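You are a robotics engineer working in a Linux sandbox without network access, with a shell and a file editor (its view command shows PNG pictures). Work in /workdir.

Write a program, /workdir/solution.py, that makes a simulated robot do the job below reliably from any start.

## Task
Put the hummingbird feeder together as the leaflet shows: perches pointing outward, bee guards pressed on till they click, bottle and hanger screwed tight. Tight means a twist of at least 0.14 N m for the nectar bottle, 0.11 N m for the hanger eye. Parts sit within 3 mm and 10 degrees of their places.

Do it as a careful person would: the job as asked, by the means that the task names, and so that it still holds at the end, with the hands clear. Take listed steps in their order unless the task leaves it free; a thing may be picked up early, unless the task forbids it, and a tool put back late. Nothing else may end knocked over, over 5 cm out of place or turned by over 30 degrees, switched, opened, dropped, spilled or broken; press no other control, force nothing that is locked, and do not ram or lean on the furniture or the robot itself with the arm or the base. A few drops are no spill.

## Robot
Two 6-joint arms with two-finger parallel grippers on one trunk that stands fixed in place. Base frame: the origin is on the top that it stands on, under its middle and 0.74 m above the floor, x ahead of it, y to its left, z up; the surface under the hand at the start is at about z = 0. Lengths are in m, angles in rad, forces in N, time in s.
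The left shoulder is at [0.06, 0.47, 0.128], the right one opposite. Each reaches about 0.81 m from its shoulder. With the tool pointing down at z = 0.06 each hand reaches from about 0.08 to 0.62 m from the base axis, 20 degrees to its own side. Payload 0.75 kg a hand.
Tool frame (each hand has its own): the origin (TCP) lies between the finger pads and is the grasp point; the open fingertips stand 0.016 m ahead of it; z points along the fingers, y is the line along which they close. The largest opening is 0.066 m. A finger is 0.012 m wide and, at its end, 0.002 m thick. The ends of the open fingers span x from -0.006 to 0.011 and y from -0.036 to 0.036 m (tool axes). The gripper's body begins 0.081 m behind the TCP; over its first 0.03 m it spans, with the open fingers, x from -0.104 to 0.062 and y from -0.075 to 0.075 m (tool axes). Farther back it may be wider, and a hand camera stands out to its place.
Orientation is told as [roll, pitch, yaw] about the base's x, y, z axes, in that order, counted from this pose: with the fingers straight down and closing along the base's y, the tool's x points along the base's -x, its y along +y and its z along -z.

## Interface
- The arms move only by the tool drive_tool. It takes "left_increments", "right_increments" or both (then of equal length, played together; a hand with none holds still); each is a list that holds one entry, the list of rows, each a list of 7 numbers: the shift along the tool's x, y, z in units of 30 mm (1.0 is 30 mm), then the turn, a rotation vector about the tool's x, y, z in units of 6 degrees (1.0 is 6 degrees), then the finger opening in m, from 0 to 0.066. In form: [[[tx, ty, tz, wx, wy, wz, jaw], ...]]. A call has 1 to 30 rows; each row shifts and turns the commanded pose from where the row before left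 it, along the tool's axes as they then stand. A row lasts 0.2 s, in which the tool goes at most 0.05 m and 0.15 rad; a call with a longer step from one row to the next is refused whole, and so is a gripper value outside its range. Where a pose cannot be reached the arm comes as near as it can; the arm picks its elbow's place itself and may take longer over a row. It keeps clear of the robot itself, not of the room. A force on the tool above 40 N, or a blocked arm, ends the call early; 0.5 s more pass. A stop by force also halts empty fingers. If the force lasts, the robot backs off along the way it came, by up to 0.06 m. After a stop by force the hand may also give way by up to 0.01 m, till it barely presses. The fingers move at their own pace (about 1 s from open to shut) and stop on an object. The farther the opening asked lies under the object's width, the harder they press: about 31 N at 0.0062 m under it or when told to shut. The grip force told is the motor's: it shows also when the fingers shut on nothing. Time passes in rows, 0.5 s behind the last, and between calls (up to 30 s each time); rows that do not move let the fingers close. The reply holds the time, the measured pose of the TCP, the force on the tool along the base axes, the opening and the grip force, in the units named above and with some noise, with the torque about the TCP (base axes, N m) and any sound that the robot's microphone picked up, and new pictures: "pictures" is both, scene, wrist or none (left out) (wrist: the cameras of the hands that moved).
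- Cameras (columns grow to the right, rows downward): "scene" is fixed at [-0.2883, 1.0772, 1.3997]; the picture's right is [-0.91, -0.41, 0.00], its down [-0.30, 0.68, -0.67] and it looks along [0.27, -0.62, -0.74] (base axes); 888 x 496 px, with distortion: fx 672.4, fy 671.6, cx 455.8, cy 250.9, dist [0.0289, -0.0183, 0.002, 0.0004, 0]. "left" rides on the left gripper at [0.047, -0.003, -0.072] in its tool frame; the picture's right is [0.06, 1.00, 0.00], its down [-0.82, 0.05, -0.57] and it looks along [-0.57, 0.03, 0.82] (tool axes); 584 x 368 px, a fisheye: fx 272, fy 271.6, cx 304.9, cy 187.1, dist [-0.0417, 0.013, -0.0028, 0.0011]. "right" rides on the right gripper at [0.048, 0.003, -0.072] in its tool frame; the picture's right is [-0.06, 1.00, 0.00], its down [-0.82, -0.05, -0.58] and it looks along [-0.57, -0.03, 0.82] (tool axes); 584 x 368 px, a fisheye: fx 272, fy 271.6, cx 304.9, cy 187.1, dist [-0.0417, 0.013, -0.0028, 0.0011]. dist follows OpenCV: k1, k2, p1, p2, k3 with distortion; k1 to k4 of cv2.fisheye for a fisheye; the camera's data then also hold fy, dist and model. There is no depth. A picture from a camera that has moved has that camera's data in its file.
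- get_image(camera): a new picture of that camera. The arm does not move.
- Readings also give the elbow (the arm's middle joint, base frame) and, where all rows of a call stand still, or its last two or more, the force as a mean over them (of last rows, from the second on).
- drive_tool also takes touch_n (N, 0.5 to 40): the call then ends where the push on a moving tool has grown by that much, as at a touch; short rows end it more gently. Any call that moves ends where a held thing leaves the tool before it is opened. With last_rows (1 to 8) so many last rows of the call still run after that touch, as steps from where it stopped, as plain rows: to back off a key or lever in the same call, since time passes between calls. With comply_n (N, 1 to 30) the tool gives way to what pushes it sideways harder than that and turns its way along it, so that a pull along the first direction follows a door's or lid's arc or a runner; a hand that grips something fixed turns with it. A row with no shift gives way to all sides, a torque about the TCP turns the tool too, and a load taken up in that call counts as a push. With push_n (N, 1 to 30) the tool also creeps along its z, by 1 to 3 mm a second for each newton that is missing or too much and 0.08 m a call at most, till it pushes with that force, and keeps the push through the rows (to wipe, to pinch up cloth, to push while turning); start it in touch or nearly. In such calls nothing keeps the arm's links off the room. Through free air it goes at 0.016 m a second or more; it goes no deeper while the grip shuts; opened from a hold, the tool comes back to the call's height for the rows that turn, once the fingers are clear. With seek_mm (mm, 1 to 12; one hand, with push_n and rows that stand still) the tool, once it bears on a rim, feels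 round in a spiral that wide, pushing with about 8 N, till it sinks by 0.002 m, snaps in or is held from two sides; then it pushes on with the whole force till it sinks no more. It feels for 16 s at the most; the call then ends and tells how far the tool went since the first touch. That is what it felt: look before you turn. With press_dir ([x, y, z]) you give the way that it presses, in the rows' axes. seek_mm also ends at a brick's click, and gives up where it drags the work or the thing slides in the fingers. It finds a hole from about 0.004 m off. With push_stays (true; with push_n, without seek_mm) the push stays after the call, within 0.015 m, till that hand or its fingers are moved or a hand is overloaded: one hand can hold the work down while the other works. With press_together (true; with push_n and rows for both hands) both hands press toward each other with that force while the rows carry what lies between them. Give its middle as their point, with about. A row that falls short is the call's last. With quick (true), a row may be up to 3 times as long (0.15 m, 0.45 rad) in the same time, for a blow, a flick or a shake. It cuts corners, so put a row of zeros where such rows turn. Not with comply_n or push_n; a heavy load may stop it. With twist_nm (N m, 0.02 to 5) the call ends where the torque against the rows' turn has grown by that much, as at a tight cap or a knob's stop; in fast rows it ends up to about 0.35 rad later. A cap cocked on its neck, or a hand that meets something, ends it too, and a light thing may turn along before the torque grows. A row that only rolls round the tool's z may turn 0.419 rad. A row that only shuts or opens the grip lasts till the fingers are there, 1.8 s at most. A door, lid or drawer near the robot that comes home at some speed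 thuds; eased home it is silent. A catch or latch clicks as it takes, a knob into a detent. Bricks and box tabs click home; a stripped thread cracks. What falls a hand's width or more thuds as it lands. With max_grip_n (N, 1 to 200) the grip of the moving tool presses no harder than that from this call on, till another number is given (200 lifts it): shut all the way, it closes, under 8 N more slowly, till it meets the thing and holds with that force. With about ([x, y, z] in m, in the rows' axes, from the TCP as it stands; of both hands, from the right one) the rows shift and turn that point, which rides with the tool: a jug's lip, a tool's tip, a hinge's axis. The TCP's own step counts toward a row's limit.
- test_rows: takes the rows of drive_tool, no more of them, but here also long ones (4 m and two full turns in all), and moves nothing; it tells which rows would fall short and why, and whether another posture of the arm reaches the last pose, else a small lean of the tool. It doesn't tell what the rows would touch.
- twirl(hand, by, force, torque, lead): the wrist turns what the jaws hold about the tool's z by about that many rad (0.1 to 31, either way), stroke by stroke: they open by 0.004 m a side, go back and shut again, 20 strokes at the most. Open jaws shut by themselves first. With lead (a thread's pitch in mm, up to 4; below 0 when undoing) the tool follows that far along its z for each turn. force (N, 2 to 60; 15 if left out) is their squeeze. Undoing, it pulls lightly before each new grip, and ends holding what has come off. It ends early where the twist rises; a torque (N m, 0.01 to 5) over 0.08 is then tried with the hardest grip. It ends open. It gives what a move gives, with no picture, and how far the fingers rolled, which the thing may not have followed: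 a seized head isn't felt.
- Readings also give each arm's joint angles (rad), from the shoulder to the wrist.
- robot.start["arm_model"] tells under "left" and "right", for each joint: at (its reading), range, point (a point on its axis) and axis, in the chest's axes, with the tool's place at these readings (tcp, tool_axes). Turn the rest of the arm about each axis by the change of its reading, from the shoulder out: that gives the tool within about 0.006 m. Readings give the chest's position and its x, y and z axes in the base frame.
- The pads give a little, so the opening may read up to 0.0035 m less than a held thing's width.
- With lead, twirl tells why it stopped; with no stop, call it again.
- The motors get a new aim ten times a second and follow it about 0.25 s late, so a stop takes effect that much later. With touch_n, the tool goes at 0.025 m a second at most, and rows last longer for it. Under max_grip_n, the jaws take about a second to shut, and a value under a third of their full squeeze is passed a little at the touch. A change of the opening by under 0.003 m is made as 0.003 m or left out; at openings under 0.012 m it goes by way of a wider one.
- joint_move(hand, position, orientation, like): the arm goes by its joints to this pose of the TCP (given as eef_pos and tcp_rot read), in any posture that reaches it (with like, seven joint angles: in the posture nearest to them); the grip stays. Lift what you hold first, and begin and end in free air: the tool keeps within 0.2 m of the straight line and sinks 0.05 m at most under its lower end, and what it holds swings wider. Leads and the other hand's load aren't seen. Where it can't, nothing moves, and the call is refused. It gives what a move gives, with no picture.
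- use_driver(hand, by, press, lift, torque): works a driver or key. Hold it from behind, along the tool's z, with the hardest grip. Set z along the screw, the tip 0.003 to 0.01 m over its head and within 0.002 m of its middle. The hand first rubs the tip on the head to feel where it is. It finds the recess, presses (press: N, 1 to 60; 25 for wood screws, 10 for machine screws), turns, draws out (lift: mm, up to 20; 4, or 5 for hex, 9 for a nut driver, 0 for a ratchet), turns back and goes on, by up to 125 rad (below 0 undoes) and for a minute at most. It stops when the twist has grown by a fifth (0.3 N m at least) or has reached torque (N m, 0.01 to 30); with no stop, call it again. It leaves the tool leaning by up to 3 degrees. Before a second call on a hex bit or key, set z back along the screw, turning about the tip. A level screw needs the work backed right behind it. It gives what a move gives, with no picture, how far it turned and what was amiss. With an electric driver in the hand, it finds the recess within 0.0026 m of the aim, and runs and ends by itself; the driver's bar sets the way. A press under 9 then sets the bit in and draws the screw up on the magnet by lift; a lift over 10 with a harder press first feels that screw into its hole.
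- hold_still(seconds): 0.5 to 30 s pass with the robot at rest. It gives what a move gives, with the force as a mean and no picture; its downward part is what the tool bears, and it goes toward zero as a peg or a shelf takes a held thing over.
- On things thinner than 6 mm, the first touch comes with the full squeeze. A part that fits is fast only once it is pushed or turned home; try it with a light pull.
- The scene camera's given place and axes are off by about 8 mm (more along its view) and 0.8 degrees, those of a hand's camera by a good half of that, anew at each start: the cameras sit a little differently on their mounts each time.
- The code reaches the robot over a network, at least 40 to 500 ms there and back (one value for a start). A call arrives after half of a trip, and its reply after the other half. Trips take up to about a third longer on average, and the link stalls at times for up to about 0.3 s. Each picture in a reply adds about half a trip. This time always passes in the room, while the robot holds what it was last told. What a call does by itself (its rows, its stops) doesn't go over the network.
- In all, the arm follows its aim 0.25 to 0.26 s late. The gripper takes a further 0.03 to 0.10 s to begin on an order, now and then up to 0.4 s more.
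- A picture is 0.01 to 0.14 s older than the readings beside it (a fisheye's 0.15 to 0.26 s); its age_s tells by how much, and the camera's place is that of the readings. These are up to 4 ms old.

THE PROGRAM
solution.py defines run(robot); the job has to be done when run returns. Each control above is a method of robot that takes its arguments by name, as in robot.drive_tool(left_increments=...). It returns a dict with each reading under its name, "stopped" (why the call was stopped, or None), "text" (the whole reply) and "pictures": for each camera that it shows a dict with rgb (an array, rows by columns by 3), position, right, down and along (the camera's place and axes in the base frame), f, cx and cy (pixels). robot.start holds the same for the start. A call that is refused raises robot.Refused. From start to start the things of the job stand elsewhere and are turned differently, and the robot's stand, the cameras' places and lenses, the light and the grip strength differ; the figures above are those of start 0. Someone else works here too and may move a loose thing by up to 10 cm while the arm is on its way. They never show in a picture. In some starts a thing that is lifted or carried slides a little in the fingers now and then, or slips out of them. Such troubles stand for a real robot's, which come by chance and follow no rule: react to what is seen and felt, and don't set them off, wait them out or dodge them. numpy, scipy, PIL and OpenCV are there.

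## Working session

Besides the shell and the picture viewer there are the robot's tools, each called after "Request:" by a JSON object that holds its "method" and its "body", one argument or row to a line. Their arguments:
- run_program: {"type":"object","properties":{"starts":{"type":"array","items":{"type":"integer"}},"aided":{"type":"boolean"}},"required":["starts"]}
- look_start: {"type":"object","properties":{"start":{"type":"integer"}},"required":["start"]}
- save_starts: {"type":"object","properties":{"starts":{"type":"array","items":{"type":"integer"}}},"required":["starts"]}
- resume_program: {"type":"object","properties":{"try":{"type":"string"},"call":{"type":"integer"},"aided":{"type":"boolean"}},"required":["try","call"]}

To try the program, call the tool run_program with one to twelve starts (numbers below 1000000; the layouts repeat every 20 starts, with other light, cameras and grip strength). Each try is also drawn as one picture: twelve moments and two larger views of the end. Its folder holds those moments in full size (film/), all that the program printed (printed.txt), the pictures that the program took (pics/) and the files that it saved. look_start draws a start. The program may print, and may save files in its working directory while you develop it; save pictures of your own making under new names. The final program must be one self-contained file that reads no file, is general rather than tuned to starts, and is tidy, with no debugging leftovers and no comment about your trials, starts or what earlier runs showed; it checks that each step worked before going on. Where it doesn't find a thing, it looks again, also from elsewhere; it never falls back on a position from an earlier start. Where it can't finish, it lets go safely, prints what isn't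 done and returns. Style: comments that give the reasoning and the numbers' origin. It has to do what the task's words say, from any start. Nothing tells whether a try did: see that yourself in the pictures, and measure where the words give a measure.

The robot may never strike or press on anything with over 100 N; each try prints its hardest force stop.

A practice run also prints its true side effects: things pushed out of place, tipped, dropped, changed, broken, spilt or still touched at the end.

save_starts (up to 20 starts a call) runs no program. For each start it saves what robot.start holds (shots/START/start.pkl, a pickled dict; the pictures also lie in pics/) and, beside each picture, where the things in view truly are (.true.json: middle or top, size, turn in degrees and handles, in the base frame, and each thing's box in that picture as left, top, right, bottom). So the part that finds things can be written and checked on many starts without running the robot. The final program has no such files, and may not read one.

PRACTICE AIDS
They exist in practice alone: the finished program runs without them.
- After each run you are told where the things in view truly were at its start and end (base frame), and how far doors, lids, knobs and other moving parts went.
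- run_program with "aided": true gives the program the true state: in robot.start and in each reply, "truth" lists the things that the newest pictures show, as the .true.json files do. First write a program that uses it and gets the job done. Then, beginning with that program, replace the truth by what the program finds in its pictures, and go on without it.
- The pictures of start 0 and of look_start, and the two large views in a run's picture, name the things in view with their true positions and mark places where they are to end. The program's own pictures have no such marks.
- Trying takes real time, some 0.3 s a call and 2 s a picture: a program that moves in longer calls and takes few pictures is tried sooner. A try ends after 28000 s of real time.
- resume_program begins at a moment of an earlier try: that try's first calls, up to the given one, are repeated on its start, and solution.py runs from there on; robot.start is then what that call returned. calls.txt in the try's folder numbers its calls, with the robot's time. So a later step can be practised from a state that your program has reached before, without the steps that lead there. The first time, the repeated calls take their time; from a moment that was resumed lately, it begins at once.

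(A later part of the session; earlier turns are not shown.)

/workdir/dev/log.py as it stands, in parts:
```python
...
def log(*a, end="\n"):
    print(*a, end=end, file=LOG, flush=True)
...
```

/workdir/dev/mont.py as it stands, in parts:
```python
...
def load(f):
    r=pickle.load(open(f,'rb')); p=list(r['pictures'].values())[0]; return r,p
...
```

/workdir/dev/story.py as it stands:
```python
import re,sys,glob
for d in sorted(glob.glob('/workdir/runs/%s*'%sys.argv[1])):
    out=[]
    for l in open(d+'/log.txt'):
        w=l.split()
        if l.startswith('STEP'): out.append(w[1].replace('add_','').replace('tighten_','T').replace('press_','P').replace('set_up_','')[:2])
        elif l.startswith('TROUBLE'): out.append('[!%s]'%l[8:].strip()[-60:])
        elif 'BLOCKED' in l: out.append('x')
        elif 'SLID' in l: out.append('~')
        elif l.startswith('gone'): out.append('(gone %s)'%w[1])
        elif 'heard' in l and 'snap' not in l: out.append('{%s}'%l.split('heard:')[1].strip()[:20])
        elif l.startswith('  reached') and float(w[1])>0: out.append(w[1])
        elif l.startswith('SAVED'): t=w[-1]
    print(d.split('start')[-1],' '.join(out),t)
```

Request:
{"method": "run_program", "body": {
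  "starts": [40,41,42,43,44,47,50,52,53,58],
  "aided": true
}}

```text
start 40: the program ran to its end; ended at 2017 s after 952 calls; force stops 0; side effects: none; picture: runs/026_start40/film.png
truly, at the start (base frame, m): feeder basin middle [0.195, -0.144, 0.023], turned 163.0 degrees; feeder flower middle [0.347, -0.071, 0.005], turned -111.0 degrees; feeder perch middle [0.436, 0.228, 0.007], turned -11.0 degrees; feeder flower middle [0.364, 0.234, 0.005], turned -50.0 degrees; feeder perch middle [0.262, 0.356, 0.007], turned -40.0 degrees; feeder flower middle [0.209, 0.175, 0.005], turned 164.0 degrees; feeder perch middle [0.465, 0.137, 0.007], turned -123.0 degrees; feeder flower middle [0.424, 0.017, 0.005], turned -174.0 degrees; feeder perch middle [0.533, 0.04, 0.007], turned -91.0 degrees; ant moat middle [0.484, -0.1, 0.012], turned 99.0 degrees; bee guard middle [0.452, -0.322, 0.008], turned -113.0 degrees; bee guard middle [0.329, -0.29, 0.008], turned -17.0 degrees; bee guard middle [0.119, -0.281, 0.008], turned -77.0 degrees; bee guard middle [0.601, -0.303, 0.008], turned -107.0 degrees; nectar bottle middle [0.442, -0.268, 0.028], turned -101.0 degrees; hanger eye middle [0.116, -0.333, 0.007], turned 25.0 degrees
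truly, at the end (base frame, m): feeder basin middle [0.172, -0.027, 0.023], turned 101.0 degrees; feeder flower middle [0.18, -0.071, 0.033], turned -128.0 degrees; feeder perch middle [0.082, -0.043, 0.011], turned -169.0 degrees; feeder flower middle [0.163, 0.019, 0.033], turned -133.0 degrees; feeder perch middle [0.262, -0.009, 0.011], turned 11.0 degrees; feeder flower middle [0.217, -0.018, 0.033], turned 80.0 degrees; feeder perch middle [0.154, 0.064, 0.011], turned 101.0 degrees; feeder flower middle [0.126, -0.035, 0.033], turned -179.0 degrees; feeder perch middle [0.189, -0.117, 0.011], turned -79.0 degrees; ant moat middle [0.172, -0.026, 0.174], turned 121.0 degrees; bee guard middle [0.181, -0.072, 0.041], turned -119.0 degrees; bee guard middle [0.127, -0.035, 0.041], turned -7.0 degrees; bee guard middle [0.163, 0.019, 0.041], turned -69.0 degrees; bee guard middle [0.217, -0.018, 0.041], turned -104.0 degrees; nectar bottle middle [0.172, -0.027, 0.114], turned -31.0 degrees; hanger eye middle [0.172, -0.027, 0.208], turned -164.0 degrees
T593: r("can't multiply sequence by non-int of type 'numpy.bool'"); T703: 'the bee guard is not on its seat'); T1456: 'the right arm stopped: out of reach'); The feeder is together.

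start 41: the program ran to its end; ended at 2200 s after 982 calls; force stops 0; side effects: none; picture: runs/026_start41/film.png
truly, at the start (base frame, m): feeder basin middle [0.363, 0.059, 0.023], turned -4.0 degrees; feeder flower middle [0.348, 0.358, 0.005], turned -146.0 degrees; feeder perch middle [0.474, 0.23, 0.007], turned -147.0 degrees; feeder flower middle [0.27, 0.231, 0.005], turned 33.0 degrees; feeder perch middle [0.221, 0.419, 0.007], turned 115.0 degrees; feeder flower middle [0.409, -0.114, 0.005], turned -7.0 degrees; feeder perch middle [0.591, 0.309, 0.007], turned -138.0 degrees; feeder flower middle [0.218, 0.128, 0.005], turned -43.0 degrees; feeder perch middle [0.506, 0.088, 0.007], turned 71.0 degrees; ant moat middle [0.406, -0.187, 0.012], turned -69.0 degrees; bee guard middle [0.445, -0.301, 0.008], turned -177.0 degrees; bee guard middle [0.471, -0.086, 0.008], turned -141.0 degrees; bee guard middle [0.327, -0.079, 0.008], turned 33.0 degrees; bee guard middle [0.608, -0.238, 0.008], turned -133.0 degrees; nectar bottle middle [0.271, -0.229, 0.028], turned -97.0 degrees; hanger eye middle [0.507, -0.381, 0.007], turned -149.0 degrees
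truly, at the end (base frame, m): feeder basin middle [0.192, -0.04, 0.023], turned -76.0 degrees; feeder flower middle [0.236, -0.028, 0.033], turned 139.0 degrees; feeder perch middle [0.281, -0.016, 0.011], turned 14.0 degrees; feeder flower middle [0.18, 0.005, 0.033], turned -24.0 degrees; feeder perch middle [0.103, -0.062, 0.011], turned -166.0 degrees; feeder flower middle [0.203, -0.084, 0.033], turned -26.0 degrees; feeder perch middle [0.169, 0.049, 0.011], turned 104.0 degrees; feeder flower middle [0.147, -0.051, 0.033], turned -55.0 degrees; feeder perch middle [0.214, -0.129, 0.011], turned -76.0 degrees; ant moat middle [0.192, -0.04, 0.174], turned -40.0 degrees; bee guard middle [0.203, -0.084, 0.041], turned -160.0 degrees; bee guard middle [0.18, 0.005, 0.041], turned -138.0 degrees; bee guard middle [0.147, -0.051, 0.041], turned 19.0 degrees; bee guard middle [0.236, -0.028, 0.041], turned -104.0 degrees; nectar bottle middle [0.192, -0.04, 0.114], turned -27.0 degrees; hanger eye middle [0.192, -0.04, 0.208], turned -141.0 degrees
T533: r("can't multiply sequence by non-int of type 'numpy.bool'"); T673: r("can't multiply sequence by non-int of type 'numpy.bool'"); T1062: r("can't multiply sequence by non-int of type 'numpy.bool'"); The feeder is together.

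start 42: the program ran to its end; ended at 347 s after 125 calls; force stops 0; side effects: none; picture: runs/026_start42/film.png
truly, at the start (base frame, m): feeder basin middle [0.265, 0.068, 0.023], turned 12.0 degrees; feeder flower middle [0.106, 0.322, 0.005], turned 57.0 degrees; feeder perch middle [0.392, 0.272, 0.007], turned -68.0 degrees; feeder flower middle [0.418, 0.041, 0.005], turned 166.0 degrees; feeder perch middle [0.556, 0.002, 0.007], turned 35.0 degrees; feeder flower middle [0.243, 0.289, 0.005], turned -28.0 degrees; feeder perch middle [0.417, 0.119, 0.007], turned 137.0 degrees; feeder flower middle [0.326, 0.355, 0.005], turned -63.0 degrees; feeder perch middle [0.398, 0.372, 0.007], turned -143.0 degrees; ant moat middle [0.474, -0.404, 0.012], turned 18.0 degrees; bee guard middle [0.423, -0.178, 0.008], turned 165.0 degrees; bee guard middle [0.227, -0.231, 0.008], turned -166.0 degrees; bee guard middle [0.231, -0.073, 0.008], turned -78.0 degrees; bee guard middle [0.124, -0.242, 0.008], turned -167.0 degrees; nectar bottle middle [0.539, -0.24, 0.028], turned -15.0 degrees; hanger eye middle [0.442, -0.031, 0.007], turned -54.0 degrees
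truly, at the end (base frame, m): feeder basin middle [0.265, 0.068, 0.023], turned 12.0 degrees; feeder flower middle [0.106, 0.322, 0.005], turned 57.0 degrees; feeder perch middle [0.392, 0.272, 0.007], turned -68.0 degrees; feeder flower middle [0.418, 0.041, 0.005], turned 166.0 degrees; feeder perch middle [0.556, 0.002, 0.007], turned 35.0 degrees; feeder flower middle [0.243, 0.289, 0.005], turned -28.0 degrees; feeder perch middle [0.417, 0.119, 0.007], turned 137.0 degrees; feeder flower middle [0.326, 0.355, 0.005], turned -63.0 degrees; feeder perch middle [0.398, 0.372, 0.007], turned -143.0 degrees; ant moat middle [0.474, -0.404, 0.012], turned 18.0 degrees; bee guard middle [0.423, -0.178, 0.008], turned 165.0 degrees; bee guard middle [0.227, -0.231, 0.008], turned -166.0 degrees; bee guard middle [0.274, -0.143, 0.008], turned -86.0 degrees; bee guard middle [0.124, -0.242, 0.008], turned -167.0 degrees; nectar bottle middle [0.539, -0.24, 0.028], turned -15.0 degrees; hanger eye middle [0.442, -0.031, 0.007], turned -54.0 degrees
T303: r("can't multiply sequence by non-int of type 'numpy.bool'"); T308: r("can't multiply sequence by non-int of type 'numpy.bool'"); T311: r("can't multiply sequence by non-int of type 'numpy.bool'"); T315: r("can't multiply sequence by non-int of type 'numpy.bool'"); T319: r("can't multiply sequence by non-int of type 'numpy.bool'"); T323: r("can't multiply sequence by non-int of type 'numpy.bool'"); Giving up: can't multiply sequence by non-int of type 'numpy.bool'
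Not put on or not fast: 4 flower, 4 bee guard, 4 perch, 1 nectar bottle, 1 ant moat, 1 hanger eye

start 43: the program ran to its end; ended at 1980 s after 878 calls; force stops 0; side effects: none; picture: runs/026_start43/film.png
truly, at the start (base frame, m): feeder basin middle [0.4, -0.017, 0.023], turned -60.0 degrees; feeder flower middle [0.163, 0.347, 0.005], turned -106.0 degrees; feeder perch middle [0.279, 0.271, 0.007], turned 69.0 degrees; feeder flower middle [0.241, 0.117, 0.005], turned 150.0 degrees; feeder perch middle [0.505, 0.347, 0.007], turned 87.0 degrees; feeder flower middle [0.356, 0.337, 0.005], turned 54.0 degrees; feeder perch middle [0.379, 0.241, 0.007], turned 11.0 degrees; feeder flower middle [0.423, 0.311, 0.005], turned -34.0 degrees; feeder perch middle [0.427, 0.149, 0.007], turned 55.0 degrees; ant moat middle [0.425, -0.355, 0.012], turned -97.0 degrees; bee guard middle [0.463, -0.165, 0.008], turned 74.0 degrees; bee guard middle [0.346, -0.259, 0.008], turned -55.0 degrees; bee guard middle [0.373, -0.189, 0.008], turned 141.0 degrees; bee guard middle [0.526, -0.189, 0.008], turned -7.0 degrees; nectar bottle middle [0.234, -0.156, 0.028], turned 75.0 degrees; hanger eye middle [0.458, -0.268, 0.007], turned -9.0 degrees
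truly, at the end (base frame, m): feeder basin middle [0.179, -0.014, 0.023], turned -96.0 degrees; feeder flower middle [0.184, 0.033, 0.033], turned -167.0 degrees; feeder perch middle [0.174, 0.096, 0.007], turned 129.0 degrees; feeder flower middle [0.133, -0.008, 0.033], turned 104.0 degrees; feeder perch middle [0.271, -0.024, 0.011], turned -6.0 degrees; feeder flower middle [0.225, -0.018, 0.033], turned -57.0 degrees; feeder perch middle [0.088, -0.004, 0.011], turned 174.0 degrees; feeder flower middle [0.174, -0.059, 0.033], turned 153.0 degrees; feeder perch middle [0.169, -0.105, 0.011], turned -96.0 degrees; ant moat middle [0.179, -0.013, 0.174], turned -59.0 degrees; bee guard middle [0.184, 0.032, 0.041], turned 57.0 degrees; bee guard middle [0.134, -0.009, 0.041], turned -70.0 degrees; bee guard middle [0.174, -0.059, 0.041], turned 122.0 degrees; bee guard middle [0.225, -0.019, 0.041], turned -26.0 degrees; nectar bottle middle [0.179, -0.014, 0.114], turned -48.0 degrees; hanger eye middle [0.179, -0.014, 0.208], turned -163.0 degrees
T546: r("can't multiply sequence by non-int of type 'numpy.bool'"); T653: r("can't multiply sequence by non-int of type 'numpy.bool'"); The feeder is together.

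start 44: the program ran to its end; ended at 1657 s after 794 calls; force stops 0; side effects: none; picture: runs/026_start44/film.png
truly, at the start (base frame, m): feeder basin middle [0.112, -0.189, 0.023], turned 65.0 degrees; feeder flower middle [0.345, 0.203, 0.005], turned -76.0 degrees; feeder perch middle [0.346, 0.073, 0.007], turned -70.0 degrees; feeder flower middle [0.189, 0.003, 0.005], turned 180.0 degrees; feeder perch middle [0.152, 0.234, 0.007], turned 83.0 degrees; feeder flower middle [0.349, -0.04, 0.005], turned 13.0 degrees; feeder perch middle [0.416, -0.019, 0.007], turned 111.0 degrees; feeder flower middle [0.218, 0.214, 0.005], turned 23.0 degrees; feeder perch middle [0.116, 0.161, 0.007], turned -33.0 degrees; ant moat middle [0.387, -0.166, 0.012], turned -132.0 degrees; bee guard middle [0.429, -0.279, 0.008], turned 79.0 degrees; bee guard middle [0.269, -0.398, 0.008], turned -116.0 degrees; bee guard middle [0.493, -0.261, 0.008], turned 152.0 degrees; bee guard middle [0.313, -0.133, 0.008], turned 172.0 degrees; nectar bottle middle [0.442, -0.466, 0.028], turned 52.0 degrees; hanger eye middle [0.457, -0.35, 0.007], turned -37.0 degrees
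truly, at the end (base frame, m): feeder basin middle [0.195, -0.021, 0.023], turned 38.0 degrees; feeder flower middle [0.231, 0.007, 0.033], turned -132.0 degrees; feeder perch middle [0.123, -0.077, 0.011], turned -142.0 degrees; feeder flower middle [0.159, -0.049, 0.033], turned 168.0 degrees; feeder perch middle [0.268, 0.036, 0.011], turned 38.0 degrees; feeder flower middle [0.224, -0.057, 0.033], turned 18.0 degrees; feeder perch middle [0.252, -0.093, 0.011], turned -52.0 degrees; feeder flower middle [0.167, 0.015, 0.033], turned -2.0 degrees; feeder perch middle [0.139, 0.051, 0.011], turned 128.0 degrees; ant moat middle [0.196, -0.02, 0.174], turned -108.0 degrees; bee guard middle [0.224, -0.057, 0.041], turned 114.0 degrees; bee guard middle [0.159, -0.049, 0.041], turned -100.0 degrees; bee guard middle [0.232, 0.007, 0.041], turned -171.0 degrees; bee guard middle [0.167, 0.015, 0.041], turned -171.0 degrees; nectar bottle middle [0.195, -0.021, 0.114], turned -5.0 degrees; hanger eye middle [0.195, -0.021, 0.208], turned -163.0 degrees
T902: r("can't multiply sequence by non-int of type 'numpy.bool'"); The feeder is together.

start 47: the program ran to its end; ended at 1461 s after 576 calls; force stops 0; side effects: none; picture: runs/026_start47/film.png
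truly, at the start (base frame, m): feeder basin middle [0.191, 0.029, 0.023], turned 4.0 degrees; feeder flower middle [0.421, 0.39, 0.005], turned -101.0 degrees; feeder perch middle [0.374, 0.184, 0.007], turned 26.0 degrees; feeder flower middle [0.231, 0.351, 0.005], turned -62.0 degrees; feeder perch middle [0.19, 0.444, 0.007], turned 30.0 degrees; feeder flower middle [0.599, 0.348, 0.005], turned -115.0 degrees; feeder perch middle [0.223, 0.241, 0.007], turned -128.0 degrees; feeder flower middle [0.456, 0.158, 0.005], turned -145.0 degrees; feeder perch middle [0.417, 0.093, 0.007], turned 166.0 degrees; ant moat middle [0.521, 0.033, 0.012], turned 32.0 degrees; bee guard middle [0.528, -0.161, 0.008], turned -52.0 degrees; bee guard middle [0.323, 0.03, 0.008], turned -12.0 degrees; bee guard middle [0.428, -0.377, 0.008], turned 167.0 degrees; bee guard middle [0.35, -0.177, 0.008], turned 134.0 degrees; nectar bottle middle [0.477, -0.196, 0.028], turned 148.0 degrees; hanger eye middle [0.427, -0.461, 0.007], turned -135.0 degrees
truly, at the end (base frame, m): feeder basin middle [0.201, -0.01, 0.023], turned 44.0 degrees; feeder flower middle [0.169, 0.023, 0.033], turned -156.0 degrees; feeder perch middle [0.374, 0.184, 0.007], turned 26.0 degrees; feeder flower middle [0.234, 0.023, 0.033], turned -124.0 degrees; feeder perch middle [0.19, 0.444, 0.007], turned 30.0 degrees; feeder flower middle [0.234, -0.042, 0.033], turned -157.0 degrees; feeder perch middle [0.223, 0.241, 0.007], turned -128.0 degrees; feeder flower middle [0.169, -0.042, 0.033], turned -86.0 degrees; feeder perch middle [0.417, 0.093, 0.007], turned 166.0 degrees; ant moat middle [0.521, 0.033, 0.012], turned 32.0 degrees; bee guard middle [0.169, 0.023, 0.041], turned -14.0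 degrees; bee guard middle [0.234, 0.022, 0.041], turned -21.0 degrees; bee guard middle [0.234, -0.043, 0.041], turned -130.0 degrees; bee guard middle [0.168, -0.042, 0.041], turned 157.0 degrees; nectar bottle middle [0.435, -0.239, 0.028], turned -156.0 degrees; hanger eye middle [0.427, -0.461, 0.007], turned -135.0 degrees
T502: r("can't multiply sequence by non-int of type 'numpy.bool'"); T551: r("can't multiply sequence by non-int of type 'numpy.bool'"); T601: r("can't multiply sequence by non-int of type 'numpy.bool'"); T650: r("can't multiply sequence by non-int of type 'numpy.bool'"); T1067: 'the bee guard is not on its seat'); T1456: 'a bee guard is not to be found'); Giving up: a bee guard is not to be found
Not put on or not fast: 1 bee guard, 4 perch, 1 nectar bottle, 1 ant moat, 1 hanger eye

start 50: the program crashed; ended at 570 s after 235 calls; force stops 0; side effects: feeder flower4 is still touched; picture: runs/026_start50/film.png
truly, at the start (base frame, m): feeder basin middle [0.155, 0.0, 0.023], turned -91.0 degrees; feeder flower middle [0.403, 0.31, 0.005], turned -86.0 degrees; feeder perch middle [0.25, 0.436, 0.007], turned 50.0 degrees; feeder flower middle [0.345, 0.111, 0.005], turned 54.0 degrees; feeder perch middle [0.245, 0.211, 0.007], turned -148.0 degrees; feeder flower middle [0.385, 0.17, 0.005], turned 70.0 degrees; feeder perch middle [0.489, 0.361, 0.007], turned -83.0 degrees; feeder flower middle [0.153, 0.245, 0.005], turned 61.0 degrees; feeder perch middle [0.056, 0.286, 0.007], turned -120.0 degrees; ant moat middle [0.219, -0.18, 0.012], turned 155.0 degrees; bee guard middle [0.412, -0.166, 0.008], turned 143.0 degrees; bee guard middle [0.333, -0.102, 0.008], turned 167.0 degrees; bee guard middle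 [0.388, 0.045, 0.008], turned -85.0 degrees; bee guard middle [0.325, 0.002, 0.008], turned 47.0 degrees; nectar bottle middle [0.416, -0.366, 0.031], turned -95.0 degrees; hanger eye middle [0.237, -0.337, 0.007], turned -48.0 degrees
truly, at the end (base frame, m): feeder basin middle [0.218, -0.005, 0.023], turned -135.0 degrees; feeder flower middle [0.25, 0.027, 0.033], turned -124.0 degrees; feeder perch middle [0.25, 0.436, 0.007], turned 50.0 degrees; feeder flower middle [0.345, 0.111, 0.005], turned 54.0 degrees; feeder perch middle [0.245, 0.211, 0.007], turned -148.0 degrees; feeder flower middle [0.186, -0.038, 0.033], turned 35.0 degrees; feeder perch middle [0.489, 0.361, 0.007], turned -83.0 degrees; feeder flower middle [0.105, 0.104, 0.022], turned 51.0 degrees; feeder perch middle [0.056, 0.286, 0.007], turned -120.0 degrees; ant moat middle [0.219, -0.18, 0.012], turned 155.0 degrees; bee guard middle [0.412, -0.166, 0.008], turned 143.0 degrees; bee guard middle [0.333, -0.102, 0.008], turned 167.0 degrees; bee guard middle [0.388, 0.045, 0.008], turned -85.0 degrees; bee guard middle [0.367, -0.013, 0.008], turned 47.0 degrees; nectar bottle middle [0.416, -0.366, 0.031], turned -95.0 degrees; hanger eye middle [0.237, -0.337, 0.007], turned -48.0 degrees
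T464: r("can't multiply sequence by non-int of type 'numpy.bool'"); T550: r("can't multiply sequence by non-int of type 'numpy.bool'"); T554: r("can't multiply sequence by non-int of type 'numpy.bool'"); T558: r("can't multiply sequence by non-int of type 'numpy.bool'"); T561: r("can't multiply sequence by non-int of type 'numpy.bool'"); T565: r("can't multiply sequence by non-int of type 'numpy.bool'"); Giving up: can't multiply sequence by non-int of type 'numpy.bool'
Traceback (most recent call last):
  File "solution.py", line 2228, in run
    assembler.withdraw()
    ~~~~~~~~~~~~~~~~~~^^
  File "solution.py", line 2214, in withdraw
    self.empty_hands()
    ~~~~~~~~~~~~~~~~^^
  File "solution.py", line 1794, in empty_hands
    self.put_down(arm, self.nearest_rest(arm, arm.held))
    ~~~~~~~~~~~~~^^^^^^^^^^^^^^^^^^^^^^^^^^^^^^^^^^^^^^^
  File "solution.py", line 1644, in put_down
    self.check_held(arm, view, bare=True)
    ~~~~~~~~~~~~~~~^^^^^^^^^^^^^^^^^^^^^^
  File "solution.py", line 1627, in check_held
    log("  held", "bare" if bare else "", "stays %.2f -> %.2f share %.2f %.2f n %d" % (stays, view.traced(shape, fit.place), fit.share, fit.inner, fit.count), "" if fit is first else "from %.2f %d" % (first.share, first.count), "SLID" * (taken and not bare), "d", ((apply(inv(view.tool) @ fit.place, shape.middle) - apply(thing.local, shape.middle)) * 1e3).round(1), np.degrees(change[3:]).round(1), truth_of(arm, thing, fit.place), snap("held", view, [fit]))  #D
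                                                                                                                                                                                                                                    ~~~~~~~^~~~~~~~~~~~~~~~~~~~~~
TypeError: can't multiply sequence by non-int of type 'numpy.bool'

start 52: the program ran to its end; ended at 2105 s after 1019 calls; force stops 0; side effects: none; picture: runs/026_start52/film.png
truly, at the start (base frame, m): feeder basin middle [0.347, 0.04, 0.023], turned -17.0 degrees; feeder flower middle [0.454, 0.219, 0.005], turned -129.0 degrees; feeder perch middle [0.211, 0.46, 0.007], turned 90.0 degrees; feeder flower middle [0.164, 0.151, 0.005], turned -72.0 degrees; feeder perch middle [0.353, 0.453, 0.007], turned -178.0 degrees; feeder flower middle [0.192, 0.35, 0.005], turned 49.0 degrees; feeder perch middle [0.306, 0.356, 0.007], turned -39.0 degrees; feeder flower middle [0.431, 0.364, 0.005], turned 161.0 degrees; feeder perch middle [0.133, 0.087, 0.007], turned 104.0 degrees; ant moat middle [0.405, -0.136, 0.012], turned -10.0 degrees; bee guard middle [0.53, -0.343, 0.008], turned -124.0 degrees; bee guard middle [0.466, -0.381, 0.008], turned 71.0 degrees; bee guard middle [0.381, -0.455, 0.008], turned 154.0 degrees; bee guard middle [0.176, -0.286, 0.008], turned -39.0 degrees; nectar bottle middle [0.468, -0.28, 0.028], turned -95.0 degrees; hanger eye middle [0.13, -0.182, 0.007], turned -49.0 degrees
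truly, at the end (base frame, m): feeder basin middle [0.178, -0.036, 0.023], turned -96.0 degrees; feeder flower middle [0.173, -0.082, 0.033], turned 155.0 degrees; feeder perch middle [0.169, -0.128, 0.011], turned -96.0 degrees; feeder flower middle [0.132, -0.031, 0.033], turned -16.0 degrees; feeder perch middle [0.187, 0.055, 0.011], turned 84.0 degrees; feeder flower middle [0.182, 0.01, 0.033], turned -46.0 degrees; feeder perch middle [0.269, -0.045, 0.011], turned -6.0 degrees; feeder flower middle [0.223, -0.04, 0.033], turned 65.0 degrees; feeder perch middle [0.086, -0.027, 0.011], turned 174.0 degrees; ant moat middle [0.177, -0.035, 0.174], turned -16.0 degrees; bee guard middle [0.224, -0.041, 0.041], turned -132.0 degrees; bee guard middle [0.132, -0.031, 0.041], turned 91.0 degrees; bee guard middle [0.173, -0.082, 0.041], turned -177.0 degrees; bee guard middle [0.183, 0.01, 0.041], turned -137.0 degrees; nectar bottle middle [0.178, -0.036, 0.114], turned -47.0 degrees; hanger eye middle [0.178, -0.036, 0.208], turned 15.0 degrees
T539: r("can't multiply sequence by non-int of type 'numpy.bool'"); T1024: 'no way to take the perch'); T1129: 'no way to take the perch'); T1223: 'no way to take the perch'); The feeder is together.

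start 53: the program ran to its end; ended at 1618 s after 830 calls; force stops 3, the hardest at 45 N; side effects: feeder bottle is still touched; feeder moat is still touched; picture: runs/026_start53/film.png
truly, at the start (base frame, m): feeder basin middle [0.42, -0.033, 0.023], turned 66.0 degrees; feeder flower middle [0.433, 0.195, 0.005], turned 120.0 degrees; feeder perch middle [0.208, 0.439, 0.007], turned -68.0 degrees; feeder flower middle [0.065, 0.061, 0.005], turned -22.0 degrees; feeder perch middle [0.393, 0.363, 0.007], turned 82.0 degrees; feeder flower middle [0.137, 0.095, 0.005], turned 75.0 degrees; feeder perch middle [0.44, 0.121, 0.007], turned 0.0 degrees; feeder flower middle [0.091, 0.299, 0.005], turned 54.0 degrees; feeder perch middle [0.309, 0.396, 0.007], turned -135.0 degrees; ant moat middle [0.329, -0.227, 0.012], turned -145.0 degrees; bee guard middle [0.212, -0.046, 0.008], turned 68.0 degrees; bee guard middle [0.266, 0.069, 0.008], turned 0.0 degrees; bee guard middle [0.202, -0.278, 0.008], turned -134.0 degrees; bee guard middle [0.393, -0.23, 0.008], turned -143.0 degrees; nectar bottle middle [0.439, -0.415, 0.028], turned -65.0 degrees; hanger eye middle [0.083, -0.139, 0.007], turned 38.0 degrees
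truly, at the end (base frame, m): feeder basin middle [0.308, -0.002, 0.023], turned 92.0 degrees; feeder flower middle [0.355, 0.0, 0.033], turned 13.0 degrees; feeder perch middle [0.312, -0.094, 0.011], turned -88.0 degrees; feeder flower middle [0.263, -0.003, 0.033], turned -49.0 degrees; feeder perch middle [0.4, 0.002, 0.011], turned 2.0 degrees; feeder flower middle [0.31, -0.047, 0.033], turned 44.0 degrees; feeder perch middle [0.216, -0.004, 0.011], turned -178.0 degrees; feeder flower middle [0.307, 0.045, 0.033], turned 27.0 degrees; feeder perch middle [0.306, 0.09, 0.011], turned 92.0 degrees; ant moat middle [0.3, -0.038, 0.171], turned -65.0 degrees; bee guard middle [0.307, 0.044, 0.041], turned 25.0 degrees; bee guard middle [0.354, 0.0, 0.041], turned -52.0 degrees; bee guard middle [0.262, -0.003, 0.041], turned -170.0 degrees; bee guard middle [0.31, -0.048, 0.041], turned -153.0 degrees; nectar bottle middle [0.308, -0.002, 0.114], turned -42.0 degrees; hanger eye middle [0.083, -0.139, 0.007], turned 38.0 degrees
T578: r("can't multiply sequence by non-int of type 'numpy.bool'"); T920: 'the left arm stopped: out of reach'); T992: 'the left arm stopped: out of reach'); T1144: 'the left arm stopped: out of reach'); T1549: 'the ant moat does not go on'); T1610: 'the nectar bottle is not where it was'); Giving up: the nectar bottle is not where it was
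While withdrawing: the right arm stopped: stopped in row 5 (right hand): the force on the tool passed its limit at 40 N (the readings are from after the stop); the commanded pose is now the measured one
While withdrawing: the right arm stopped: stopped in row 5 (right hand): the force on the tool passed its limit at 45 N (the readings are from after the stop); the commanded pose is now the measured one
While withdrawing: the right arm stopped: stopped in row 5 (right hand): the force on the tool passed its limit at 44 N (the readings are from after the stop); the commanded pose is now the measured one
Not put on or not fast: 1 nectar bottle, 1 ant moat, 1 hanger eye

start 58: the program ran to its end; ended at 2012 s after 938 calls; force stops 0; side effects: none; picture: runs/026_start58/film.png
truly, at the start (base frame, m): feeder basin middle [0.37, 0.0, 0.023], turned -90.0 degrees; feeder flower middle [0.38, 0.308, 0.005], turned 122.0 degrees; feeder perch middle [0.187, 0.301, 0.007], turned 3.0 degrees; feeder flower middle [0.188, 0.145, 0.005], turned 109.0 degrees; feeder perch middle [0.189, 0.433, 0.007], turned 0.0 degrees; feeder flower middle [0.237, 0.207, 0.005], turned 45.0 degrees; feeder perch middle [0.304, 0.201, 0.007], turned 118.0 degrees; feeder flower middle [0.153, 0.019, 0.005], turned -97.0 degrees; feeder perch middle [0.451, 0.297, 0.007], turned 149.0 degrees; ant moat middle [0.351, -0.165, 0.012], turned 31.0 degrees; bee guard middle [0.361, 0.152, 0.008], turned -59.0 degrees; bee guard middle [0.371, -0.259, 0.008], turned 116.0 degrees; bee guard middle [0.51, 0.097, 0.008], turned -77.0 degrees; bee guard middle [0.434, -0.373, 0.008], turned 157.0 degrees; nectar bottle middle [0.554, -0.272, 0.028], turned -15.0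 degrees; hanger eye middle [0.492, -0.136, 0.007], turned -165.0 degrees
truly, at the end (base frame, m): feeder basin middle [0.173, -0.032, 0.023], turned -176.0 degrees; feeder flower middle [0.17, 0.015, 0.033], turned 23.0 degrees; feeder perch middle [0.168, 0.06, 0.011], turned 94.0 degrees; feeder flower middle [0.176, -0.077, 0.033], turned -17.0 degrees; feeder perch middle [0.265, -0.026, 0.011], turned 4.0 degrees; feeder flower middle [0.219, -0.028, 0.033], turned -47.0 degrees; feeder perch middle [0.179, -0.124, 0.011], turned -86.0 degrees; feeder flower middle [0.127, -0.034, 0.033], turned -65.0 degrees; feeder perch middle [0.081, -0.037, 0.011], turned -176.0 degrees; ant moat middle [0.173, -0.031, 0.174], turned 33.0 degrees; bee guard middle [0.219, -0.029, 0.041], turned -117.0 degrees; bee guard middle [0.127, -0.035, 0.041], turned 105.0 degrees; bee guard middle [0.17, 0.014, 0.041], turned -148.0 degrees; bee guard middle [0.176, -0.078, 0.041], turned 172.0 degrees; nectar bottle middle [0.173, -0.032, 0.114], turned -38.0 degrees; hanger eye middle [0.173, -0.032, 0.208], turned 15.0 degrees
T509: r("can't multiply sequence by non-int of type 'numpy.bool'"); T616: r("can't multiply sequence by non-int of type 'numpy.bool'"); T1080: r("can't multiply sequence by non-int of type 'numpy.bool'"); T1172: 'the nectar bottle cannot be made out'); The feeder is together.
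```

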